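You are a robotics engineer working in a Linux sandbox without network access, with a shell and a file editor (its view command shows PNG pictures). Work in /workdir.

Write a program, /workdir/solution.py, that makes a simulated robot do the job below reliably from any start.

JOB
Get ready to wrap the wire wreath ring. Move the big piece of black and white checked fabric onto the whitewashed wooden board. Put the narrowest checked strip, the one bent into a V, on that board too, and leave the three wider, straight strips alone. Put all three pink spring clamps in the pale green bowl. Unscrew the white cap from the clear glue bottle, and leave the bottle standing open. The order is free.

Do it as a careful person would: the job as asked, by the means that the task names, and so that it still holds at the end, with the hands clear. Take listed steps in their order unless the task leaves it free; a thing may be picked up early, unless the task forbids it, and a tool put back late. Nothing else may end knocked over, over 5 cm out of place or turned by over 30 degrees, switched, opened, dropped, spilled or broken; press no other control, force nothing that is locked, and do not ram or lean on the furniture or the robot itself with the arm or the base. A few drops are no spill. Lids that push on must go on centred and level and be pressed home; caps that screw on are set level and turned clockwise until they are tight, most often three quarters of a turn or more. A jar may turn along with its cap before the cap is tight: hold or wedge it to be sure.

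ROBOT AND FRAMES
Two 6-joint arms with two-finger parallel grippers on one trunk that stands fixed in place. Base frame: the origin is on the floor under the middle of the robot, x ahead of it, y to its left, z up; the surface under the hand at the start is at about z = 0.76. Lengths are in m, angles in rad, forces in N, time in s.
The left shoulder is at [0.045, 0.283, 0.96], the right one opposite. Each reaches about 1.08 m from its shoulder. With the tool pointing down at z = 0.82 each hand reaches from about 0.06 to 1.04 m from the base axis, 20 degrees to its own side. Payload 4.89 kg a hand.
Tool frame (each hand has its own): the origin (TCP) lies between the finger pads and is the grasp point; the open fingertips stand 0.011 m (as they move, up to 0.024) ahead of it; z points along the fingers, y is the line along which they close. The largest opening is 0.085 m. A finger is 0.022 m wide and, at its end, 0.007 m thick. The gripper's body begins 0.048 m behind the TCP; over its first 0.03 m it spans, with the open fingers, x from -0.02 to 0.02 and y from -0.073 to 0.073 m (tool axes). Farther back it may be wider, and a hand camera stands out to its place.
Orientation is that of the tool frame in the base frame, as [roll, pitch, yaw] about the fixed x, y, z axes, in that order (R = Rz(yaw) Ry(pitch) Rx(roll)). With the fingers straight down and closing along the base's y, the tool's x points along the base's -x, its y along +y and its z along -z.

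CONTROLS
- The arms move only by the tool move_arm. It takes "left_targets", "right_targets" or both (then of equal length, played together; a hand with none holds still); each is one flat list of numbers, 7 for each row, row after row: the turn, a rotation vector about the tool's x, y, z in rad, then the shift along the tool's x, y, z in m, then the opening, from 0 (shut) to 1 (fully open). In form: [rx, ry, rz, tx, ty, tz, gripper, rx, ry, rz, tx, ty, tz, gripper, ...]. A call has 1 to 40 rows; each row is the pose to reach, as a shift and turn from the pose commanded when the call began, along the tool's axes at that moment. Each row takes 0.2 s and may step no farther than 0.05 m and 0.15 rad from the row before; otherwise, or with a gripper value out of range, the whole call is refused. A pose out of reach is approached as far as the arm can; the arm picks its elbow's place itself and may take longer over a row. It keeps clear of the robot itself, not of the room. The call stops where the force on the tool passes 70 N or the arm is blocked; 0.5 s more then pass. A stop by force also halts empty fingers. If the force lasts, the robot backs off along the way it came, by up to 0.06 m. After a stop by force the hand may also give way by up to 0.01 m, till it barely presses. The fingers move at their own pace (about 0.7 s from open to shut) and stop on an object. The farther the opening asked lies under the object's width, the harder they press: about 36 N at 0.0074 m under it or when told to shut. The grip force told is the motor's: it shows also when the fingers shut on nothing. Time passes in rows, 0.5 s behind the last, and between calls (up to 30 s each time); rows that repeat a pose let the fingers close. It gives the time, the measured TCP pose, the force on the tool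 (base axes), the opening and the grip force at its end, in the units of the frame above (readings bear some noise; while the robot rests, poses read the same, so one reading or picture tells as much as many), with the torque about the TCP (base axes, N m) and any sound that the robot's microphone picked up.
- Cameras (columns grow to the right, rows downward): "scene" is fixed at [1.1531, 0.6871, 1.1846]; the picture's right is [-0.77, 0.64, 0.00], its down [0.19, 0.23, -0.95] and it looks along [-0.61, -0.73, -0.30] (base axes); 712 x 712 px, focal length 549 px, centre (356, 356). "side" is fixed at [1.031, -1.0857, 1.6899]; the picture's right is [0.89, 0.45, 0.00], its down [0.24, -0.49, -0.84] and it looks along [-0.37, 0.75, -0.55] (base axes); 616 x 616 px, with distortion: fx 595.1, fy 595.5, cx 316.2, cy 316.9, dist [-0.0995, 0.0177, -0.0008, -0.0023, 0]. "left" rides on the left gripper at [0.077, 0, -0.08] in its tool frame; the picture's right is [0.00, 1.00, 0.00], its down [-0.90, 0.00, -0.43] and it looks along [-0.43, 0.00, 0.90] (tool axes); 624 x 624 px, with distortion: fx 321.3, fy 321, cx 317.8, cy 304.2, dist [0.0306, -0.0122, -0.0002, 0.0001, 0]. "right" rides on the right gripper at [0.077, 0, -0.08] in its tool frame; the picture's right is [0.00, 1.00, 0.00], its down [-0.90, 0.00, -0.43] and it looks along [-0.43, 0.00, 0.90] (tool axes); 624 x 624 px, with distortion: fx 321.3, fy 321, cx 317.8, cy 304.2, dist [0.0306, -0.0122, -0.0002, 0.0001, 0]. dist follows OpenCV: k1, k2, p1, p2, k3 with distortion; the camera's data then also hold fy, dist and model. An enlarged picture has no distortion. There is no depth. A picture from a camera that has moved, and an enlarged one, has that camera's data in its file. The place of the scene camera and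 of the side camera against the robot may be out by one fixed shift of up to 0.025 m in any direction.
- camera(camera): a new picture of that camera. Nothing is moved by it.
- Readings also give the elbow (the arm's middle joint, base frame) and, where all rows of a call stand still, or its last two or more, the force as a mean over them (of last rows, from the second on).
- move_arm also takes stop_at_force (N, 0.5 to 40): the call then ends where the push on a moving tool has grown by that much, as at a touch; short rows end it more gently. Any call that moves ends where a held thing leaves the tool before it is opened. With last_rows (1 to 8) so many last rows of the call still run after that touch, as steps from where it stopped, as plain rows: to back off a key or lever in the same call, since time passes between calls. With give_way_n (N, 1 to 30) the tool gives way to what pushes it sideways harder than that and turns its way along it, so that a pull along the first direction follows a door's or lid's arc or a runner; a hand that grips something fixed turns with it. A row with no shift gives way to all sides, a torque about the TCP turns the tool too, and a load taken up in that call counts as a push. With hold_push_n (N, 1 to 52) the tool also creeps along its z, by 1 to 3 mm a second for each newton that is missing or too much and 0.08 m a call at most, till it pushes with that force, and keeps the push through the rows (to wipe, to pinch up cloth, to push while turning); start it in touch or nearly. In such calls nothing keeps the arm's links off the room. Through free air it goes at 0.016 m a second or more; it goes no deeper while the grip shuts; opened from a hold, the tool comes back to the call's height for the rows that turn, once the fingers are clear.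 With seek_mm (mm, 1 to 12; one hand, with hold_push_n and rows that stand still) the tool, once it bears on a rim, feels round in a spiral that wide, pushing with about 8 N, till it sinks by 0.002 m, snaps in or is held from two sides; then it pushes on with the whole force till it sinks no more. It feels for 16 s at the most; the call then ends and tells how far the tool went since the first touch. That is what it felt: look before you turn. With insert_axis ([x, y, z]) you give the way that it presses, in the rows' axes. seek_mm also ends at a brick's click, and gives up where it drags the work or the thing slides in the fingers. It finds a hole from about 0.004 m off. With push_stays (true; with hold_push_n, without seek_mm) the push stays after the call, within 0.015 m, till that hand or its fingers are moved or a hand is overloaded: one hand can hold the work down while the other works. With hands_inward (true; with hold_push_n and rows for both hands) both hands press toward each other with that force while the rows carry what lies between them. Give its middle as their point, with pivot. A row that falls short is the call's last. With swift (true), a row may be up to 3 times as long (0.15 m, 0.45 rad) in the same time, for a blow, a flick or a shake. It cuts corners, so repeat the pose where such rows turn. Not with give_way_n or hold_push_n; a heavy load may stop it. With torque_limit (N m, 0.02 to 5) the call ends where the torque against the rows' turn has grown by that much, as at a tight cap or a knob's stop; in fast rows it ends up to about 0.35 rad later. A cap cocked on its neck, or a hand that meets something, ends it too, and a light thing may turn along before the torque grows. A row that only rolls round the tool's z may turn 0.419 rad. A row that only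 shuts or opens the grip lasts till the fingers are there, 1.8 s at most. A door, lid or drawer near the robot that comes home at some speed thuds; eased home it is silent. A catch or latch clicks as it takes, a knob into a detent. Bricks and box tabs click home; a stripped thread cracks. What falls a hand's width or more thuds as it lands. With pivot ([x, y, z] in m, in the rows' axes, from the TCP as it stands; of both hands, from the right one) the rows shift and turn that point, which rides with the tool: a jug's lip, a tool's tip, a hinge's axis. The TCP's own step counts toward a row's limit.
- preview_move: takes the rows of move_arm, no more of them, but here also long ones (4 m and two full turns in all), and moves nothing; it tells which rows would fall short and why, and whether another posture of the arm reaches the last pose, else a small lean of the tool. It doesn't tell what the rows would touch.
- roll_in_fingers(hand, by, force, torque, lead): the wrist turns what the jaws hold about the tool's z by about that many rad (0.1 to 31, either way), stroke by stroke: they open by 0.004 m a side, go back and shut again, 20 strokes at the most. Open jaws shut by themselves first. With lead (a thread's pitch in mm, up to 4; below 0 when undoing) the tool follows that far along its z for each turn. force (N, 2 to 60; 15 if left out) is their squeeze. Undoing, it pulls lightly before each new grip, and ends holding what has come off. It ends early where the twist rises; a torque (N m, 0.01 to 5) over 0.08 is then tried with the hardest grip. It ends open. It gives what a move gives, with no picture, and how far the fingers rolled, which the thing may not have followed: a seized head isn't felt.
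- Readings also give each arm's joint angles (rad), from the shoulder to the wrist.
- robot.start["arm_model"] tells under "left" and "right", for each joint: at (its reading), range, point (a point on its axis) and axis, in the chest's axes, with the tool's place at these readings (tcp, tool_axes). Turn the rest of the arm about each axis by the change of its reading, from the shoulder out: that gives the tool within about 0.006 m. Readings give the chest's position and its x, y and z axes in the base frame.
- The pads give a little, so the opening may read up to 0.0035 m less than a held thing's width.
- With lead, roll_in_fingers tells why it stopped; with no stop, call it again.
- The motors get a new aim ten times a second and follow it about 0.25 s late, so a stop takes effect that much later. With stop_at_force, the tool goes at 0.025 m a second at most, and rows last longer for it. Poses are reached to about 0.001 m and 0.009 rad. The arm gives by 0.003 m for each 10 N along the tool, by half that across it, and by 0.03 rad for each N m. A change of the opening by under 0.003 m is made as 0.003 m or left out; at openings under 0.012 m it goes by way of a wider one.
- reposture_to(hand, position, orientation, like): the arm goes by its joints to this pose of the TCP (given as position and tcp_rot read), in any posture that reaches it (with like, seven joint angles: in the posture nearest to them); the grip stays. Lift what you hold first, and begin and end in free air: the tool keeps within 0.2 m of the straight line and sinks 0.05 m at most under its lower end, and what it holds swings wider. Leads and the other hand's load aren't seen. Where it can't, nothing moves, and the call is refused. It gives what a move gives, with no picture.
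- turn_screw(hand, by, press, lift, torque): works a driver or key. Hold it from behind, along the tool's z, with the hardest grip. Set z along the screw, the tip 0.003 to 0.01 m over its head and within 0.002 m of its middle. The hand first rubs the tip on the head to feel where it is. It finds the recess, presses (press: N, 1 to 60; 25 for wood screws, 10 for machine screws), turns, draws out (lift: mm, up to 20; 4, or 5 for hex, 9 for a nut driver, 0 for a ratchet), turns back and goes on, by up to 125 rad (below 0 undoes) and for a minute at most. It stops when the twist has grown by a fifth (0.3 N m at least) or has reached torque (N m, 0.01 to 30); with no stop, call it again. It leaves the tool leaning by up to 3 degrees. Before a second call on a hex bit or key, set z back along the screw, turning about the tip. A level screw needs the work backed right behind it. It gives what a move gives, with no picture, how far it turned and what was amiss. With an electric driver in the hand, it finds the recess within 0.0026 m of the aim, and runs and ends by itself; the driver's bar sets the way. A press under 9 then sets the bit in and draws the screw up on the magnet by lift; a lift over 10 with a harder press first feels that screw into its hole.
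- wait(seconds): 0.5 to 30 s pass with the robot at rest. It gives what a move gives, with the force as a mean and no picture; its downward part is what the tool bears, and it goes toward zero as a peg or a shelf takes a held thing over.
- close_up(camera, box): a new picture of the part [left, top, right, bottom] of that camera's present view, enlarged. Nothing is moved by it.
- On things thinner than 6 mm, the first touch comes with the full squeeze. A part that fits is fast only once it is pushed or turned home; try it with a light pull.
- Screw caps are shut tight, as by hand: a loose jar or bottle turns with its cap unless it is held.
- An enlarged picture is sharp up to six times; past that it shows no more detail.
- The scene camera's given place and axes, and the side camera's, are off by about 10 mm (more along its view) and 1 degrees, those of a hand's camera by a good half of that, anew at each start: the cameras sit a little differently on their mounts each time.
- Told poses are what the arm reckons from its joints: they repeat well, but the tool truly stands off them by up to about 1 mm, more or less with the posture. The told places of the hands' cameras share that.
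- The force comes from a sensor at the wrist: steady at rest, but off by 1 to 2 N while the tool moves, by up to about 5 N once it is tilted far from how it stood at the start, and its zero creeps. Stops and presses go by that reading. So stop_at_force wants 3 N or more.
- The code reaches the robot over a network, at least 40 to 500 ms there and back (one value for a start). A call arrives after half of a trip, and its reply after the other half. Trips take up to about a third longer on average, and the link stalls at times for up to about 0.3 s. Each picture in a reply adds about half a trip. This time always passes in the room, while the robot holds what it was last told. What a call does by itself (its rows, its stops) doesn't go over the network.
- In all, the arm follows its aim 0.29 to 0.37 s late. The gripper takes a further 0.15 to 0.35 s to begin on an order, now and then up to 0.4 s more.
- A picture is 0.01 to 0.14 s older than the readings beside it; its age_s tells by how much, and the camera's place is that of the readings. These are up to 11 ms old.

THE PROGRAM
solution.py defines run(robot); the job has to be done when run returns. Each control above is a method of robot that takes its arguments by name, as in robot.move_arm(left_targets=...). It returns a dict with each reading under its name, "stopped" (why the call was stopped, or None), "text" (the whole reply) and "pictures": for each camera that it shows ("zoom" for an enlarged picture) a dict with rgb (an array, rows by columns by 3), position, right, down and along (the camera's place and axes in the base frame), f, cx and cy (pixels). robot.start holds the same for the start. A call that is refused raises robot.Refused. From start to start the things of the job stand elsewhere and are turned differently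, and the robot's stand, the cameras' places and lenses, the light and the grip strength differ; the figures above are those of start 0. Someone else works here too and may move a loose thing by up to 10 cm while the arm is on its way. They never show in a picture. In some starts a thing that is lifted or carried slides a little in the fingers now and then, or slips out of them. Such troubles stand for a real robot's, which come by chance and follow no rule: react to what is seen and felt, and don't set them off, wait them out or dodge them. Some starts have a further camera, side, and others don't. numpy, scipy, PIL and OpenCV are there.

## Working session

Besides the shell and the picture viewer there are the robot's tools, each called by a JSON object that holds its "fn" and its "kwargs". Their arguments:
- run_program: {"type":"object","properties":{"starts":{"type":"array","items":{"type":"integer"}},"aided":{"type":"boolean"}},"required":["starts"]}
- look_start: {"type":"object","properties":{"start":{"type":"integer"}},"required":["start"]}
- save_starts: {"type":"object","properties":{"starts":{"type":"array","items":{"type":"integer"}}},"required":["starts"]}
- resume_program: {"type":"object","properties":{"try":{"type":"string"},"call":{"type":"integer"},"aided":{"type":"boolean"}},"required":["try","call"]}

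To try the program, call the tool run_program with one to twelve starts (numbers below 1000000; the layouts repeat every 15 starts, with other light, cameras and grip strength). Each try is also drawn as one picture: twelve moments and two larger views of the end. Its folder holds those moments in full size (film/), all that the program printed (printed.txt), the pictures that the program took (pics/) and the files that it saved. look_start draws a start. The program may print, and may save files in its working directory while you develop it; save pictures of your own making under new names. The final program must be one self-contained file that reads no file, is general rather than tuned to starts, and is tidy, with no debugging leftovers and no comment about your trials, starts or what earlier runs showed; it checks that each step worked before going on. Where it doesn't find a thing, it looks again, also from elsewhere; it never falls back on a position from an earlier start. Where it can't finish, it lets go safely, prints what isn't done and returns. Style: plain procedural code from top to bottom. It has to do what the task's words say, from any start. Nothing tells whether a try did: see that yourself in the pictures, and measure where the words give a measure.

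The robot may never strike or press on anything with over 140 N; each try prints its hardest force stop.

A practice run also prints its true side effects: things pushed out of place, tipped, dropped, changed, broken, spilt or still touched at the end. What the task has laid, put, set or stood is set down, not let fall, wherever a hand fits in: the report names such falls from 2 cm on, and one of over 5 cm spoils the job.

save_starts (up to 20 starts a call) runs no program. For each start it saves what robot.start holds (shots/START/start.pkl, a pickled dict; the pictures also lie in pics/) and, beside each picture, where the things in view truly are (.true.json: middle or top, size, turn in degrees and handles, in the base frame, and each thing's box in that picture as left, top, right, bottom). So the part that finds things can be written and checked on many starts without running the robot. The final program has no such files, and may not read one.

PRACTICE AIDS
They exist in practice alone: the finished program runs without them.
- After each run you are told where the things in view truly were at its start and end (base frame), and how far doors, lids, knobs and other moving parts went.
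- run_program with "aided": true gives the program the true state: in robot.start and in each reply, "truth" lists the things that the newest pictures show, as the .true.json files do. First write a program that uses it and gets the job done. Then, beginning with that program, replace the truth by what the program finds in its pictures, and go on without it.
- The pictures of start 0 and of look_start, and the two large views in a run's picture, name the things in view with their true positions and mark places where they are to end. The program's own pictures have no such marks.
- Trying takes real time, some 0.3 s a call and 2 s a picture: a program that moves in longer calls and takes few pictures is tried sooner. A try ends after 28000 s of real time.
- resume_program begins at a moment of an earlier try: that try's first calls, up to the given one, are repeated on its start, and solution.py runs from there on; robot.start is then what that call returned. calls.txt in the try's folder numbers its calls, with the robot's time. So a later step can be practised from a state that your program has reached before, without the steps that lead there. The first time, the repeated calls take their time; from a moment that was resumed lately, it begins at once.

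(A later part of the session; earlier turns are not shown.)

```bash
cd /workdir; cat > truth.py <<'E'
import json,glob,sys,pickle
for s in range(20):
    T={}
    cl=[]
    for f in sorted(glob.glob(f'shots/{s}/pics/*.true.json')):
        for t in json.load(open(f))['things']:
            if t['name']=='spring clamp':
                if t['centre'] not in [c['centre'] for c in cl]: cl.append(t)
            else: T[t['name']]=t
    st=pickle.load(open(f'shots/{s}/start.pkl','rb'))
    print('---',s,list(st['pictures']),st['left_position'],st['right_position'],st['chest position'])
    for n in ['check fabric','narrow fabric strip']:
        t=T.get(n)
        if t: print(n,t['centre'],t['corners'],t['top_z'],t['lies_open'])
    for n in ['whitewashed board','bead bowl','tacky glue bottle','glue bottle cap','glue gun','clear ruler']:
        t=T.get(n)
        if t: print(n,t['centre'],t['size'],t['yaw'],t['foot_top_z'])
    for t in cl: print('clamp',t['centre'],t['size'],t['yaw'])
    print([n for n in T])
E
python3 truth.py
```

```text
--- 0 ['scene', 'right', 'left', 'side'] [0.5759, 0.2295, 1.0592] [0.5475, -0.3082, 1.0534] [0.0, -0.0, 0.9601]
check fabric [0.851, 0.07, 0.774] [[0.936, 0.166, 0.766], [0.865, 0.209, 0.769], [0.782, -0.095, 0.767], [0.811, -0.126, 0.771]] 0.797 0.48
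narrow fabric strip [1.002, -0.065, 0.771] [[1.079, -0.084, 0.773], [0.898, 0.008, 0.763], [0.872, -0.007, 0.762], [0.994, -0.185, 0.762]] 0.801 0.86
whitewashed board [0.394, -0.047, 0.764] [0.2, 0.312, 0.009] -8.0 [0.76, 0.769]
bead bowl [0.413, 0.273, 0.786] [0.12, 0.117, 0.051] 97.0 [0.76, 0.811]
tacky glue bottle [0.463, -0.464, 0.818] [0.045, 0.045, 0.116] -4.0 [0.76, 0.876]
glue bottle cap [0.463, -0.464, 0.885] [0.026, 0.026, 0.038] -4.0 [0.866, 0.905]
glue gun [0.736, -0.432, 0.774] [0.167, 0.14, 0.028] 6.0 [0.759, 0.788]
clear ruler [0.773, -0.297, 0.763] [0.051, 0.457, 0.001] -85.0 [0.762, 0.763]
clamp [0.466, 0.155, 0.765] [0.059, 0.013, 0.011] -170.0
clamp [0.574, -0.01, 0.765] [0.059, 0.013, 0.011] 139.0
clamp [0.585, 0.111, 0.765] [0.059, 0.013, 0.011] -163.0
['check fabric', 'whitewashed board', 'narrow fabric strip', 'bead bowl', 'tacky glue bottle', 'glue bottle cap', 'glue stick', 'fifth clamp jaw', 'third clamp jaw', 'glue gun', 'glue gun switch', 'glue gun trigger', 'clear ruler']
--- 1 ['scene', 'right', 'left', 'side'] [0.4937, 0.2655, 1.1131] [0.5377, -0.1584, 1.0263] [-0.0, -0.0, 0.9598]
check fabric [0.801, 0.12, 0.774] [[0.886, 0.216, 0.766], [0.815, 0.259, 0.769], [0.732, -0.045, 0.767], [0.761, -0.076, 0.771]] 0.797 0.48
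narrow fabric strip [0.952, -0.015, 0.771] [[1.029, -0.034, 0.773], [0.848, 0.058, 0.763], [0.822, 0.043, 0.762], [0.944, -0.135, 0.762]] 0.801 0.86
whitewashed board [0.367, -0.068, 0.764] [0.2, 0.312, 0.009] -152.0 [0.76, 0.769]
bead bowl [0.275, 0.235, 0.786] [0.12, 0.117, 0.051] 52.0 [0.76, 0.811]
tacky glue bottle [0.275, -0.308, 0.818] [0.045, 0.045, 0.116] -122.0 [0.76, 0.876]
glue bottle cap [0.275, -0.308, 0.885] [0.026, 0.026, 0.038] -122.0 [0.866, 0.905]
glue gun [0.686, -0.382, 0.774] [0.167, 0.14, 0.028] 6.0 [0.759, 0.788]
clear ruler [0.723, -0.247, 0.763] [0.051, 0.457, 0.001] -85.0 [0.762, 0.763]
clamp [0.432, 0.335, 0.765] [0.059, 0.013, 0.011] -68.0
clamp [0.593, 0.422, 0.765] [0.059, 0.013, 0.011] -24.0
clamp [0.468, 0.173, 0.765] [0.059, 0.013, 0.011] 34.0
['check fabric', 'whitewashed board', 'narrow fabric strip', 'bead bowl', 'tacky glue bottle', 'glue stick', 'clear ruler', 'glue bottle cap', 'glue gun', 'glue gun trigger', 'fifth clamp jaw', 'third clamp jaw', 'glue gun switch']
--- 2 ['scene', 'right', 'left', 'side'] [0.5173, 0.216, 1.1317] [0.6201, -0.2125, 1.0447] [-0.0, 0.0, 0.9602]
check fabric [0.851, 0.07, 0.774] [[0.936, 0.166, 0.766], [0.865, 0.209, 0.769], [0.782, -0.095, 0.767], [0.811, -0.126, 0.771]] 0.797 0.48
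narrow fabric strip [1.002, -0.065, 0.771] [[1.079, -0.084, 0.773], [0.898, 0.008, 0.763], [0.872, -0.007, 0.762], [0.994, -0.185, 0.762]] 0.801 0.86
whitewashed board [0.402, -0.147, 0.764] [0.2, 0.312, 0.009] 60.0 [0.76, 0.769]
bead bowl [0.511, 0.179, 0.786] [0.12, 0.117, 0.051] 8.0 [0.76, 0.811]
tacky glue bottle [0.525, -0.378, 0.818] [0.045, 0.045, 0.116] -171.0 [0.76, 0.876]
glue bottle cap [0.525, -0.378, 0.885] [0.026, 0.026, 0.038] -171.0 [0.866, 0.905]
glue gun [0.736, -0.432, 0.774] [0.167, 0.14, 0.028] 6.0 [0.759, 0.788]
clear ruler [0.773, -0.297, 0.763] [0.051, 0.457, 0.001] -85.0 [0.762, 0.763]
clamp [0.388, 0.425, 0.765] [0.059, 0.013, 0.011] -174.0
clamp [0.646, 0.359, 0.765] [0.059, 0.013, 0.011] -123.0
clamp [0.443, 0.31, 0.765] [0.059, 0.013, 0.011] -97.0
['check fabric', 'whitewashed board', 'narrow fabric strip', 'bead bowl', 'tacky glue bottle', 'glue bottle cap', 'glue stick', 'clear ruler', 'glue gun', 'glue gun trigger', 'glue gun switch', 'fifth clamp jaw', 'thread tangle']
--- 3 ['scene', 'right', 'left', 'side'] [0.6105, 0.3066, 1.0471] [0.5361, -0.1654, 1.1113] [-0.0, 0.0001, 0.96]
check fabric [0.851, 0.12, 0.774] [[0.936, 0.216, 0.766], [0.865, 0.259, 0.769], [0.782, -0.045, 0.767], [0.811, -0.076, 0.771]] 0.797 0.48
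narrow fabric strip [1.002, -0.015, 0.771] [[1.079, -0.034, 0.773], [0.898, 0.058, 0.763], [0.872, 0.043, 0.762], [0.994, -0.135, 0.762]] 0.801 0.86
whitewashed board [0.437, -0.072, 0.764] [0.2, 0.312, 0.009] 96.0 [0.76, 0.769]
bead bowl [0.296, 0.206, 0.786] [0.12, 0.117, 0.051] -84.0 [0.76, 0.811]
tacky glue bottle [0.512, -0.324, 0.818] [0.045, 0.045, 0.116] -61.0 [0.76, 0.876]
glue bottle cap [0.512, -0.324, 0.885] [0.026, 0.026, 0.038] -61.0 [0.866, 0.905]
glue gun [0.736, -0.382, 0.774] [0.167, 0.14, 0.028] 6.0 [0.759, 0.788]
clamp [0.506, 0.387, 0.765] [0.059, 0.013, 0.011] 18.0
clamp [0.407, 0.432, 0.765] [0.059, 0.013, 0.011] -93.0
clamp [0.41, 0.31, 0.765] [0.059, 0.013, 0.011] 125.0
['check fabric', 'whitewashed board', 'narrow fabric strip', 'bead bowl', 'tacky glue bottle', 'glue bottle cap', 'third clamp jaw', 'fifth clamp jaw', 'fourth clamp jaw', 'near fabric edge', 'wire wreath ring', 'glue stick', 'glue gun']
--- 4 ['scene', 'right', 'left', 'side'] [0.5106, 0.231, 1.1038] [0.5092, -0.2346, 1.0516] [-0.0001, 0.0001, 0.9599]
check fabric [0.851, 0.07, 0.774] [[0.936, 0.166, 0.766], [0.865, 0.209, 0.769], [0.782, -0.095, 0.767], [0.811, -0.126, 0.771]] 0.797 0.48
narrow fabric strip [1.002, -0.065, 0.771] [[1.079, -0.084, 0.773], [0.898, 0.008, 0.763], [0.872, -0.007, 0.762], [0.994, -0.185, 0.762]] 0.801 0.86
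whitewashed board [0.405, -0.129, 0.764] [0.2, 0.312, 0.009] -130.0 [0.76, 0.769]
bead bowl [0.305, 0.302, 0.786] [0.12, 0.117, 0.051] 112.0 [0.76, 0.811]
tacky glue bottle [0.399, -0.555, 0.818] [0.045, 0.045, 0.116] -170.0 [0.76, 0.876]
glue bottle cap [0.399, -0.555, 0.885] [0.026, 0.026, 0.038] -170.0 [0.866, 0.905]
glue gun [0.736, -0.432, 0.774] [0.167, 0.14, 0.028] 6.0 [0.759, 0.788]
clear ruler [0.773, -0.297, 0.763] [0.051, 0.457, 0.001] -85.0 [0.762, 0.763]
clamp [0.686, 0.367, 0.765] [0.059, 0.013, 0.011] -129.0
clamp [0.403, 0.167, 0.765] [0.059, 0.013, 0.011] 153.0
clamp [0.472, 0.281, 0.765] [0.059, 0.013, 0.011] -45.0
['check fabric', 'whitewashed board', 'narrow fabric strip', 'bead bowl', 'tacky glue bottle', 'glue stick', 'fifth clamp jaw', 'fourth clamp jaw', 'glue bottle cap', 'glue gun', 'glue gun switch', 'glue gun trigger', 'clear ruler']
--- 5 ['scene', 'right', 'left', 'side'] [0.539, 0.153, 1.1256] [0.698, -0.3365, 1.0303] [0.0002, -0.0001, 0.96]
check fabric [0.851, 0.07, 0.774] [[0.936, 0.166, 0.766], [0.865, 0.209, 0.769], [0.782, -0.095, 0.767], [0.811, -0.126, 0.771]] 0.797 0.48
narrow fabric strip [1.002, -0.065, 0.771] [[1.079, -0.084, 0.773], [0.898, 0.008, 0.763], [0.872, -0.007, 0.762], [0.994, -0.185, 0.762]] 0.801 0.86
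whitewashed board [0.368, -0.141, 0.764] [0.2, 0.312, 0.009] 171.0 [0.76, 0.769]
bead bowl [0.402, 0.127, 0.786] [0.12, 0.117, 0.051] 148.0 [0.76, 0.811]
tacky glue bottle [0.367, -0.527, 0.818] [0.045, 0.045, 0.116] 136.0 [0.76, 0.876]
glue gun [0.736, -0.432, 0.774] [0.167, 0.14, 0.028] 6.0 [0.759, 0.788]
clear ruler [0.773, -0.297, 0.763] [0.051, 0.457, 0.001] -85.0 [0.762, 0.763]
clamp [0.736, 0.34, 0.765] [0.059, 0.013, 0.011] -7.0
clamp [0.399, 0.262, 0.765] [0.059, 0.013, 0.011] 148.0
clamp [0.526, 0.231, 0.765] [0.059, 0.013, 0.011] 73.0
['check fabric', 'whitewashed board', 'narrow fabric strip', 'bead bowl', 'tacky glue bottle', 'glue gun', 'glue gun trigger', 'glue stick', 'glue gun switch', 'clear ruler', 'fifth clamp jaw', 'stubby brush', 'welded craft ring']
--- 6 ['scene', 'right', 'left', 'side'] [0.6115, 0.3599, 1.0652] [0.5384, -0.157, 1.0701] [-0.0002, -0.0001, 0.96]
check fabric [0.801, 0.12, 0.774] [[0.886, 0.216, 0.766], [0.815, 0.259, 0.769], [0.732, -0.045, 0.767], [0.761, -0.076, 0.771]] 0.797 0.48
narrow fabric strip [0.952, -0.015, 0.771] [[1.029, -0.034, 0.773], [0.848, 0.058, 0.763], [0.822, 0.043, 0.762], [0.944, -0.135, 0.762]] 0.801 0.86
whitewashed board [0.318, -0.083, 0.764] [0.2, 0.312, 0.009] 10.0 [0.76, 0.769]
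bead bowl [0.362, 0.21, 0.786] [0.12, 0.117, 0.051] 134.0 [0.76, 0.811]
tacky glue bottle [0.298, -0.348, 0.818] [0.045, 0.045, 0.116] 129.0 [0.76, 0.876]
glue bottle cap [0.298, -0.348, 0.885] [0.026, 0.026, 0.038] 129.0 [0.866, 0.905]
glue gun [0.686, -0.382, 0.774] [0.167, 0.14, 0.028] 6.0 [0.759, 0.788]
clear ruler [0.723, -0.247, 0.763] [0.051, 0.457, 0.001] -85.0 [0.762, 0.763]
clamp [0.434, 0.408, 0.765] [0.059, 0.013, 0.011] 103.0
clamp [0.298, 0.348, 0.765] [0.059, 0.013, 0.011] 42.0
clamp [0.519, 0.029, 0.765] [0.059, 0.013, 0.011] 147.0
['check fabric', 'whitewashed board', 'narrow fabric strip', 'bead bowl', 'tacky glue bottle', 'fifth clamp jaw', 'glue stick', 'third clamp jaw', 'glue bottle cap', 'clear ruler', 'wire wreath ring', 'glue gun', 'glue gun trigger']
--- 7 ['scene', 'right', 'left', 'side'] [0.622, 0.3438, 1.0396] [0.665, -0.295, 1.0363] [0.0001, 0.0001, 0.9602]
check fabric [0.851, 0.12, 0.774] [[0.936, 0.216, 0.766], [0.865, 0.259, 0.769], [0.782, -0.045, 0.767], [0.811, -0.076, 0.771]] 0.797 0.48
narrow fabric strip [1.002, -0.015, 0.771] [[1.079, -0.034, 0.773], [0.898, 0.058, 0.763], [0.872, 0.043, 0.762], [0.994, -0.135, 0.762]] 0.801 0.86
whitewashed board [0.399, -0.137, 0.764] [0.2, 0.312, 0.009] -169.0 [0.76, 0.769]
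bead bowl [0.324, 0.244, 0.786] [0.12, 0.117, 0.051] -114.0 [0.76, 0.811]
tacky glue bottle [0.472, -0.387, 0.818] [0.045, 0.045, 0.116] -171.0 [0.76, 0.876]
glue bottle cap [0.472, -0.387, 0.885] [0.026, 0.026, 0.038] -171.0 [0.866, 0.905]
glue gun [0.736, -0.382, 0.774] [0.167, 0.14, 0.028] 6.0 [0.759, 0.788]
clear ruler [0.773, -0.247, 0.763] [0.051, 0.457, 0.001] -85.0 [0.762, 0.763]
clamp [0.475, 0.14, 0.765] [0.059, 0.013, 0.011] 109.0
clamp [0.404, 0.417, 0.765] [0.059, 0.013, 0.011] 43.0
clamp [0.54, 0.387, 0.765] [0.059, 0.013, 0.011] -102.0
['check fabric', 'whitewashed board', 'narrow fabric strip', 'bead bowl', 'tacky glue bottle', 'glue bottle cap', 'glue stick', 'glue gun', 'glue gun trigger', 'glue gun switch', 'fifth clamp jaw', 'clear ruler', 'wire wreath ring']
--- 8 ['scene', 'right', 'left', 'side'] [0.5846, 0.3299, 1.0735] [0.5247, -0.1969, 1.098] [-0.0, -0.0001, 0.9599]
check fabric [0.851, 0.12, 0.774] [[0.936, 0.216, 0.766], [0.865, 0.259, 0.769], [0.782, -0.045, 0.767], [0.811, -0.076, 0.771]] 0.797 0.48
narrow fabric strip [1.002, -0.015, 0.771] [[1.079, -0.034, 0.773], [0.898, 0.058, 0.763], [0.872, 0.043, 0.762], [0.994, -0.135, 0.762]] 0.801 0.86
whitewashed board [0.431, -0.097, 0.764] [0.2, 0.312, 0.009] 86.0 [0.76, 0.769]
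bead bowl [0.341, 0.228, 0.786] [0.12, 0.117, 0.051] 81.0 [0.76, 0.811]
tacky glue bottle [0.409, -0.316, 0.818] [0.045, 0.045, 0.116] -8.0 [0.76, 0.876]
glue bottle cap [0.409, -0.316, 0.885] [0.026, 0.026, 0.038] -8.0 [0.866, 0.905]
glue gun [0.736, -0.382, 0.774] [0.167, 0.14, 0.028] 6.0 [0.759, 0.788]
clamp [0.413, 0.397, 0.765] [0.059, 0.013, 0.011] -65.0
clamp [0.495, 0.373, 0.765] [0.059, 0.013, 0.011] -151.0
clamp [0.574, 0.25, 0.765] [0.059, 0.013, 0.011] -126.0
['check fabric', 'whitewashed board', 'narrow fabric strip', 'bead bowl', 'tacky glue bottle', 'glue bottle cap', 'fifth clamp jaw', 'fourth clamp jaw', 'third clamp jaw', 'glue stick', 'wire wreath ring', 'glue gun', 'glue gun switch']
--- 9 ['scene', 'right', 'left', 'side'] [0.5787, 0.3272, 1.0917] [0.5448, -0.1331, 1.0894] [0.0, -0.0002, 0.9599]
check fabric [0.851, 0.12, 0.774] [[0.936, 0.216, 0.766], [0.865, 0.259, 0.769], [0.782, -0.045, 0.767], [0.811, -0.076, 0.771]] 0.797 0.48
narrow fabric strip [1.002, -0.015, 0.771] [[1.079, -0.034, 0.773], [0.898, 0.058, 0.763], [0.872, 0.043, 0.762], [0.994, -0.135, 0.762]] 0.801 0.86
whitewashed board [0.49, 0.024, 0.764] [0.2, 0.312, 0.009] -169.0 [0.76, 0.769]
bead bowl [0.4, 0.365, 0.786] [0.12, 0.117, 0.051] -1.0 [0.76, 0.811]
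tacky glue bottle [0.527, -0.426, 0.818] [0.045, 0.045, 0.116] 171.0 [0.76, 0.876]
glue bottle cap [0.527, -0.426, 0.885] [0.026, 0.026, 0.038] 171.0 [0.866, 0.905]
glue gun [0.736, -0.382, 0.774] [0.167, 0.14, 0.028] 6.0 [0.759, 0.788]
clear ruler [0.773, -0.247, 0.763] [0.051, 0.457, 0.001] -85.0 [0.762, 0.763]
clamp [0.442, 0.519, 0.765] [0.059, 0.013, 0.011] -46.0
clamp [0.54, 0.354, 0.765] [0.059, 0.013, 0.011] 33.0
clamp [0.323, 0.226, 0.765] [0.059, 0.013, 0.011] -124.0
['check fabric', 'whitewashed board', 'narrow fabric strip', 'bead bowl', 'tacky glue bottle', 'fourth clamp jaw', 'glue bottle cap', 'glue stick', 'third clamp jaw', 'clear ruler', 'wire wreath ring', 'fifth clamp jaw', 'glue gun']
--- 10 ['scene', 'right', 'left', 'side'] [0.4935, 0.2659, 1.0561] [0.5469, -0.1205, 1.0301] [0.0002, 0.0, 0.96]
check fabric [0.851, 0.17, 0.774] [[0.936, 0.266, 0.766], [0.865, 0.309, 0.769], [0.782, 0.005, 0.767], [0.811, -0.026, 0.771]] 0.797 0.48
narrow fabric strip [1.002, 0.035, 0.771] [[1.079, 0.016, 0.773], [0.898, 0.108, 0.763], [0.872, 0.093, 0.762], [0.994, -0.085, 0.762]] 0.801 0.86
whitewashed board [0.417, -0.044, 0.764] [0.2, 0.312, 0.009] 68.0 [0.76, 0.769]
bead bowl [0.304, 0.305, 0.786] [0.12, 0.117, 0.051] 170.0 [0.76, 0.811]
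tacky glue bottle [0.43, -0.353, 0.818] [0.045, 0.045, 0.116] 98.0 [0.76, 0.876]
glue bottle cap [0.43, -0.353, 0.885] [0.026, 0.026, 0.038] 98.0 [0.866, 0.905]
glue gun [0.736, -0.332, 0.774] [0.167, 0.14, 0.028] 6.0 [0.759, 0.788]
clear ruler [0.773, -0.197, 0.763] [0.051, 0.457, 0.001] -85.0 [0.762, 0.763]
clamp [0.444, 0.556, 0.765] [0.059, 0.013, 0.011] -167.0
clamp [0.528, 0.269, 0.765] [0.059, 0.013, 0.011] -162.0
clamp [0.432, 0.347, 0.765] [0.059, 0.013, 0.011] 177.0
['check fabric', 'whitewashed board', 'narrow fabric strip', 'bead bowl', 'tacky glue bottle', 'fourth clamp jaw', 'glue bottle cap', 'fifth clamp jaw', 'glue stick', 'glue gun', 'clear ruler', 'glue gun trigger', 'glue gun switch']
--- 11 ['scene', 'right', 'left', 'side'] [0.7164, 0.3673, 1.0243] [0.5941, -0.2505, 1.1037] [-0.0001, 0.0001, 0.9601]
check fabric [0.851, 0.12, 0.774] [[0.936, 0.216, 0.766], [0.865, 0.259, 0.769], [0.782, -0.045, 0.767], [0.811, -0.076, 0.771]] 0.797 0.48
narrow fabric strip [1.002, -0.015, 0.771] [[1.079, -0.034, 0.773], [0.898, 0.058, 0.763], [0.872, 0.043, 0.762], [0.994, -0.135, 0.762]] 0.801 0.86
whitewashed board [0.345, -0.182, 0.764] [0.2, 0.312, 0.009] -5.0 [0.76, 0.769]
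bead bowl [0.355, 0.395, 0.786] [0.12, 0.117, 0.051] -141.0 [0.76, 0.811]
tacky glue bottle [0.439, -0.529, 0.818] [0.045, 0.045, 0.116] 134.0 [0.76, 0.876]
glue gun [0.736, -0.382, 0.774] [0.167, 0.14, 0.028] 6.0 [0.759, 0.788]
clamp [0.359, 0.18, 0.765] [0.059, 0.013, 0.011] -30.0
clamp [0.731, 0.393, 0.765] [0.059, 0.013, 0.011] 30.0
clamp [0.592, 0.235, 0.765] [0.059, 0.013, 0.011] 95.0
['check fabric', 'whitewashed board', 'narrow fabric strip', 'bead bowl', 'tacky glue bottle', 'fourth clamp jaw', 'fifth clamp jaw', 'glue stick', 'wire wreath ring', 'near fabric edge', 'glue gun', 'glue gun switch', 'glue gun trigger']
--- 12 ['scene', 'right', 'left', 'side'] [0.5759, 0.3194, 1.0901] [0.5276, -0.1894, 1.1017] [0.0, 0.0001, 0.9599]
check fabric [0.851, 0.12, 0.774] [[0.936, 0.217, 0.766], [0.865, 0.26, 0.769], [0.782, -0.045, 0.767], [0.811, -0.076, 0.771]] 0.797 0.48
narrow fabric strip [1.002, -0.014, 0.771] [[1.079, -0.034, 0.773], [0.898, 0.059, 0.763], [0.872, 0.043, 0.762], [0.994, -0.134, 0.762]] 0.801 0.86
whitewashed board [0.417, -0.123, 0.764] [0.2, 0.312, 0.009] -89.0 [0.76, 0.769]
bead bowl [0.339, 0.266, 0.786] [0.12, 0.117, 0.051] 133.0 [0.76, 0.811]
tacky glue bottle [0.578, -0.391, 0.818] [0.045, 0.045, 0.116] -7.0 [0.76, 0.876]
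glue bottle cap [0.578, -0.391, 0.885] [0.026, 0.026, 0.038] -7.0 [0.866, 0.905]
glue gun [0.737, -0.382, 0.774] [0.167, 0.14, 0.028] 6.0 [0.759, 0.788]
clamp [0.53, 0.295, 0.765] [0.059, 0.013, 0.011] 3.0
clamp [0.567, 0.236, 0.765] [0.059, 0.013, 0.011] -50.0
clamp [0.579, 0.386, 0.765] [0.059, 0.013, 0.011] -113.0
['check fabric', 'whitewashed board', 'narrow fabric strip', 'bead bowl', 'tacky glue bottle', 'glue bottle cap', 'third clamp jaw', 'fifth clamp jaw', 'fourth clamp jaw', 'glue stick', 'glue gun', 'glue gun switch', 'wire wreath ring']
--- 13 ['scene', 'right', 'left', 'side'] [0.5984, 0.3075, 1.1116] [0.5285, -0.1879, 1.1015] [0.0, 0.0001, 0.9598]
check fabric [0.901, 0.07, 0.774] [[0.986, 0.166, 0.766], [0.915, 0.209, 0.769], [0.832, -0.095, 0.767], [0.861, -0.126, 0.771]] 0.797 0.48
narrow fabric strip [1.052, -0.065, 0.771] [[1.129, -0.084, 0.773], [0.948, 0.008, 0.763], [0.922, -0.007, 0.762], [1.044, -0.185, 0.762]] 0.801 0.86
whitewashed board [0.439, -0.113, 0.764] [0.2, 0.312, 0.009] 105.0 [0.76, 0.769]
bead bowl [0.428, 0.226, 0.786] [0.12, 0.117, 0.051] 110.0 [0.76, 0.811]
tacky glue bottle [0.333, -0.412, 0.818] [0.045, 0.045, 0.116] 160.0 [0.76, 0.876]
glue bottle cap [0.333, -0.412, 0.885] [0.026, 0.026, 0.038] 160.0 [0.866, 0.905]
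clamp [0.437, 0.359, 0.765] [0.059, 0.013, 0.011] 59.0
clamp [0.742, 0.382, 0.765] [0.059, 0.013, 0.011] -170.0
clamp [0.612, 0.327, 0.765] [0.059, 0.013, 0.011] -70.0
['check fabric', 'whitewashed board', 'narrow fabric strip', 'bead bowl', 'tacky glue bottle', 'fifth clamp jaw', 'glue bottle cap', 'fourth clamp jaw', 'third clamp jaw', 'glue stick', 'wire wreath ring']
--- 14 ['scene', 'right', 'left', 'side'] [0.6141, 0.4051, 1.0776] [0.5989, -0.1594, 1.0902] [-0.0, 0.0, 0.9601]
check fabric [0.851, 0.17, 0.774] [[0.936, 0.266, 0.766], [0.865, 0.309, 0.769], [0.782, 0.005, 0.767], [0.811, -0.026, 0.771]] 0.797 0.48
narrow fabric strip [1.002, 0.035, 0.771] [[1.079, 0.016, 0.773], [0.898, 0.108, 0.763], [0.872, 0.093, 0.762], [0.994, -0.085, 0.762]] 0.801 0.86
whitewashed board [0.386, 0.089, 0.764] [0.2, 0.312, 0.009] -1.0 [0.76, 0.769]
bead bowl [0.425, 0.421, 0.786] [0.12, 0.117, 0.051] 78.0 [0.76, 0.811]
tacky glue bottle [0.418, -0.469, 0.818] [0.045, 0.045, 0.116] 74.0 [0.76, 0.876]
glue gun [0.736, -0.332, 0.774] [0.167, 0.14, 0.028] 6.0 [0.759, 0.788]
clear ruler [0.773, -0.197, 0.763] [0.051, 0.457, 0.001] -85.0 [0.762, 0.763]
clamp [0.588, 0.416, 0.765] [0.059, 0.013, 0.011] -56.0
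clamp [0.525, 0.423, 0.765] [0.059, 0.013, 0.011] 100.0
clamp [0.587, 0.08, 0.765] [0.059, 0.013, 0.011] -113.0
['check fabric', 'whitewashed board', 'narrow fabric strip', 'bead bowl', 'tacky glue bottle', 'third clamp jaw', 'fourth clamp jaw', 'glue stick', 'glue gun', 'clear ruler', 'glue gun trigger', 'glue gun switch', 'wire wreath ring']
--- 15 ['scene', 'right', 'left', 'side'] [0.5466, 0.1255, 1.1308] [0.6001, -0.2871, 1.1119] [0.0001, 0.0003, 0.9601]
check fabric [0.851, 0.07, 0.774] [[0.936, 0.166, 0.766], [0.865, 0.209, 0.769], [0.782, -0.095, 0.767], [0.811, -0.126, 0.771]] 0.797 0.48
narrow fabric strip [1.002, -0.065, 0.771] [[1.079, -0.084, 0.773], [0.898, 0.008, 0.763], [0.872, -0.007, 0.762], [0.994, -0.185, 0.762]] 0.801 0.86
whitewashed board [0.394, -0.047, 0.764] [0.2, 0.312, 0.009] -8.0 [0.76, 0.769]
bead bowl [0.413, 0.273, 0.786] [0.12, 0.117, 0.051] 97.0 [0.76, 0.811]
tacky glue bottle [0.463, -0.464, 0.818] [0.045, 0.045, 0.116] -4.0 [0.76, 0.876]
glue bottle cap [0.463, -0.464, 0.885] [0.026, 0.026, 0.038] -4.0 [0.866, 0.905]
glue gun [0.736, -0.432, 0.774] [0.167, 0.14, 0.028] 6.0 [0.759, 0.788]
clear ruler [0.773, -0.297, 0.763] [0.051, 0.457, 0.001] -85.0 [0.762, 0.763]
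clamp [0.466, 0.155, 0.765] [0.059, 0.013, 0.011] -170.0
clamp [0.574, -0.01, 0.765] [0.059, 0.013, 0.011] 139.0
clamp [0.585, 0.111, 0.765] [0.059, 0.013, 0.011] -163.0
['check fabric', 'whitewashed board', 'narrow fabric strip', 'bead bowl', 'tacky glue bottle', 'glue bottle cap', 'glue stick', 'fifth clamp jaw', 'third clamp jaw', 'glue gun', 'glue gun switch', 'glue gun trigger', 'clear ruler']
--- 16 ['scene', 'right', 'left', 'side'] [0.5055, 0.3355, 1.0676] [0.5426, -0.141, 1.1062] [-0.0, 0.0001, 0.9599]
check fabric [0.801, 0.12, 0.774] [[0.886, 0.216, 0.766], [0.815, 0.259, 0.769], [0.732, -0.045, 0.767], [0.761, -0.076, 0.771]] 0.797 0.48
narrow fabric strip [0.952, -0.015, 0.771] [[1.029, -0.034, 0.773], [0.848, 0.058, 0.763], [0.822, 0.043, 0.762], [0.944, -0.135, 0.762]] 0.801 0.86
whitewashed board [0.367, -0.068, 0.764] [0.2, 0.312, 0.009] -152.0 [0.76, 0.769]
bead bowl [0.275, 0.235, 0.786] [0.12, 0.117, 0.051] 52.0 [0.76, 0.811]
tacky glue bottle [0.275, -0.308, 0.818] [0.045, 0.045, 0.116] -122.0 [0.76, 0.876]
glue bottle cap [0.275, -0.308, 0.885] [0.026, 0.026, 0.038] -122.0 [0.866, 0.905]
glue gun [0.686, -0.382, 0.774] [0.167, 0.14, 0.028] 6.0 [0.759, 0.788]
clear ruler [0.723, -0.247, 0.763] [0.051, 0.457, 0.001] -85.0 [0.762, 0.763]
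clamp [0.432, 0.335, 0.765] [0.059, 0.013, 0.011] -68.0
clamp [0.593, 0.422, 0.765] [0.059, 0.013, 0.011] -24.0
clamp [0.468, 0.173, 0.765] [0.059, 0.013, 0.011] 34.0
['check fabric', 'whitewashed board', 'narrow fabric strip', 'bead bowl', 'tacky glue bottle', 'third clamp jaw', 'fourth clamp jaw', 'fifth clamp jaw', 'glue bottle cap', 'glue stick', 'wire wreath ring', 'clear ruler', 'glue gun']
--- 17 ['scene', 'right', 'left', 'side'] [0.562, 0.3288, 1.0236] [0.5342, -0.1694, 1.1124] [0.0, 0.0001, 0.96]
check fabric [0.851, 0.07, 0.774] [[0.936, 0.166, 0.766], [0.865, 0.209, 0.769], [0.782, -0.095, 0.767], [0.811, -0.126, 0.771]] 0.797 0.48
narrow fabric strip [1.002, -0.065, 0.771] [[1.079, -0.084, 0.773], [0.898, 0.008, 0.763], [0.872, -0.007, 0.762], [0.994, -0.185, 0.762]] 0.801 0.86
whitewashed board [0.402, -0.147, 0.764] [0.2, 0.312, 0.009] 60.0 [0.76, 0.769]
bead bowl [0.511, 0.179, 0.786] [0.12, 0.117, 0.051] 8.0 [0.76, 0.811]
tacky glue bottle [0.525, -0.378, 0.818] [0.045, 0.045, 0.116] -171.0 [0.76, 0.876]
glue bottle cap [0.525, -0.378, 0.885] [0.026, 0.026, 0.038] -171.0 [0.866, 0.905]
clear ruler [0.773, -0.297, 0.763] [0.051, 0.457, 0.001] -85.0 [0.762, 0.763]
clamp [0.388, 0.425, 0.765] [0.059, 0.013, 0.011] -174.0
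clamp [0.646, 0.359, 0.765] [0.059, 0.013, 0.011] -123.0
clamp [0.443, 0.31, 0.765] [0.059, 0.013, 0.011] -97.0
['check fabric', 'whitewashed board', 'narrow fabric strip', 'bead bowl', 'tacky glue bottle', 'fourth clamp jaw', 'fifth clamp jaw', 'glue bottle cap', 'third clamp jaw', 'wire wreath ring', 'glue stick', 'near fabric edge', 'clear ruler']
--- 18 ['scene', 'right', 'left', 'side'] [0.6295, 0.3056, 1.09] [0.5392, -0.1527, 1.051] [0.0, -0.0001, 0.9601]
check fabric [0.851, 0.12, 0.774] [[0.936, 0.216, 0.766], [0.865, 0.259, 0.769], [0.782, -0.045, 0.767], [0.811, -0.076, 0.771]] 0.797 0.48
narrow fabric strip [1.002, -0.015, 0.771] [[1.079, -0.034, 0.773], [0.898, 0.058, 0.763], [0.872, 0.043, 0.762], [0.994, -0.135, 0.762]] 0.801 0.86
whitewashed board [0.437, -0.072, 0.764] [0.2, 0.312, 0.009] 96.0 [0.76, 0.769]
bead bowl [0.296, 0.206, 0.786] [0.12, 0.117, 0.051] -84.0 [0.76, 0.811]
tacky glue bottle [0.512, -0.324, 0.818] [0.045, 0.045, 0.116] -61.0 [0.76, 0.876]
glue bottle cap [0.512, -0.324, 0.885] [0.026, 0.026, 0.038] -61.0 [0.866, 0.905]
glue gun [0.736, -0.382, 0.774] [0.167, 0.14, 0.028] 6.0 [0.759, 0.788]
clear ruler [0.773, -0.247, 0.763] [0.051, 0.457, 0.001] -85.0 [0.762, 0.763]
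clamp [0.506, 0.387, 0.765] [0.059, 0.013, 0.011] 18.0
clamp [0.407, 0.432, 0.765] [0.059, 0.013, 0.011] -93.0
clamp [0.41, 0.31, 0.765] [0.059, 0.013, 0.011] 125.0
['check fabric', 'whitewashed board', 'narrow fabric strip', 'bead bowl', 'tacky glue bottle', 'glue bottle cap', 'glue stick', 'third clamp jaw', 'clear ruler', 'glue gun', 'fifth clamp jaw', 'glue gun trigger', 'near fabric edge']
--- 19 ['scene', 'right', 'left', 'side'] [0.5069, 0.238, 1.065] [0.5556, -0.2822, 1.032] [-0.0, -0.0, 0.9602]
check fabric [0.851, 0.07, 0.774] [[0.936, 0.166, 0.766], [0.865, 0.209, 0.769], [0.782, -0.095, 0.767], [0.811, -0.126, 0.771]] 0.797 0.48
narrow fabric strip [1.002, -0.065, 0.771] [[1.079, -0.084, 0.773], [0.898, 0.008, 0.763], [0.872, -0.007, 0.762], [0.994, -0.185, 0.762]] 0.801 0.86
whitewashed board [0.405, -0.129, 0.764] [0.2, 0.312, 0.009] -130.0 [0.76, 0.769]
bead bowl [0.305, 0.302, 0.786] [0.12, 0.117, 0.051] 112.0 [0.76, 0.811]
tacky glue bottle [0.399, -0.555, 0.818] [0.045, 0.045, 0.116] -170.0 [0.76, 0.876]
glue bottle cap [0.399, -0.555, 0.885] [0.026, 0.026, 0.038] -170.0 [0.866, 0.905]
glue gun [0.736, -0.432, 0.774] [0.167, 0.14, 0.028] 6.0 [0.759, 0.788]
clear ruler [0.773, -0.297, 0.763] [0.051, 0.457, 0.001] -85.0 [0.762, 0.763]
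clamp [0.686, 0.367, 0.765] [0.059, 0.013, 0.011] -129.0
clamp [0.403, 0.167, 0.765] [0.059, 0.013, 0.011] 153.0
clamp [0.472, 0.281, 0.765] [0.059, 0.013, 0.011] -45.0
['check fabric', 'whitewashed board', 'narrow fabric strip', 'bead bowl', 'tacky glue bottle', 'glue stick', 'fifth clamp jaw', 'glue gun', 'fourth clamp jaw', 'glue gun switch', 'glue gun trigger', 'clear ruler', 'glue bottle cap']
```

```bash
cd /workdir; mkdir -p v; cat > mont.py <<'E'
import sys,cv2,numpy as np
def mont(files,out,cols=4,size=480):
    ims=[]
    for f in files:
        im=cv2.imread(f) if isinstance(f,str) else f
        if im is None: im=np.zeros((size,size,3),np.uint8)
        h,w=im.shape[:2]; s=size/max(h,w)
        im=cv2.resize(im,(int(w*s),int(h*s)),interpolation=cv2.INTER_AREA if s<1 else cv2.INTER_CUBIC)
        c=np.zeros((size,size,3),np.uint8); c[:im.shape[0],:im.shape[1]]=im
        if isinstance(f,str): cv2.putText(c,f[-32:],(4,14),0,0.45,(0,0,255),1)
        ims.append(c)
    while len(ims)%cols: ims.append(np.zeros((size,size,3),np.uint8))
    cv2.imwrite(out,np.vstack([np.hstack(ims[i:i+cols]) for i in range(0,len(ims),cols)]))
if __name__=='__main__':
    mont(sys.argv[4:],sys.argv[1],int(sys.argv[2]),int(sys.argv[3]))
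E
python3 mont.py v/a.png 4 480 shots/{1,2,3,4,5,6,7,8,9,10,11,12}/pics/000_side.png; python3 mont.py v/b.png 4 480 shots/{1,2,3,4,5,6}/pics/000_{right,left}.png
```

```text
(no output)
```

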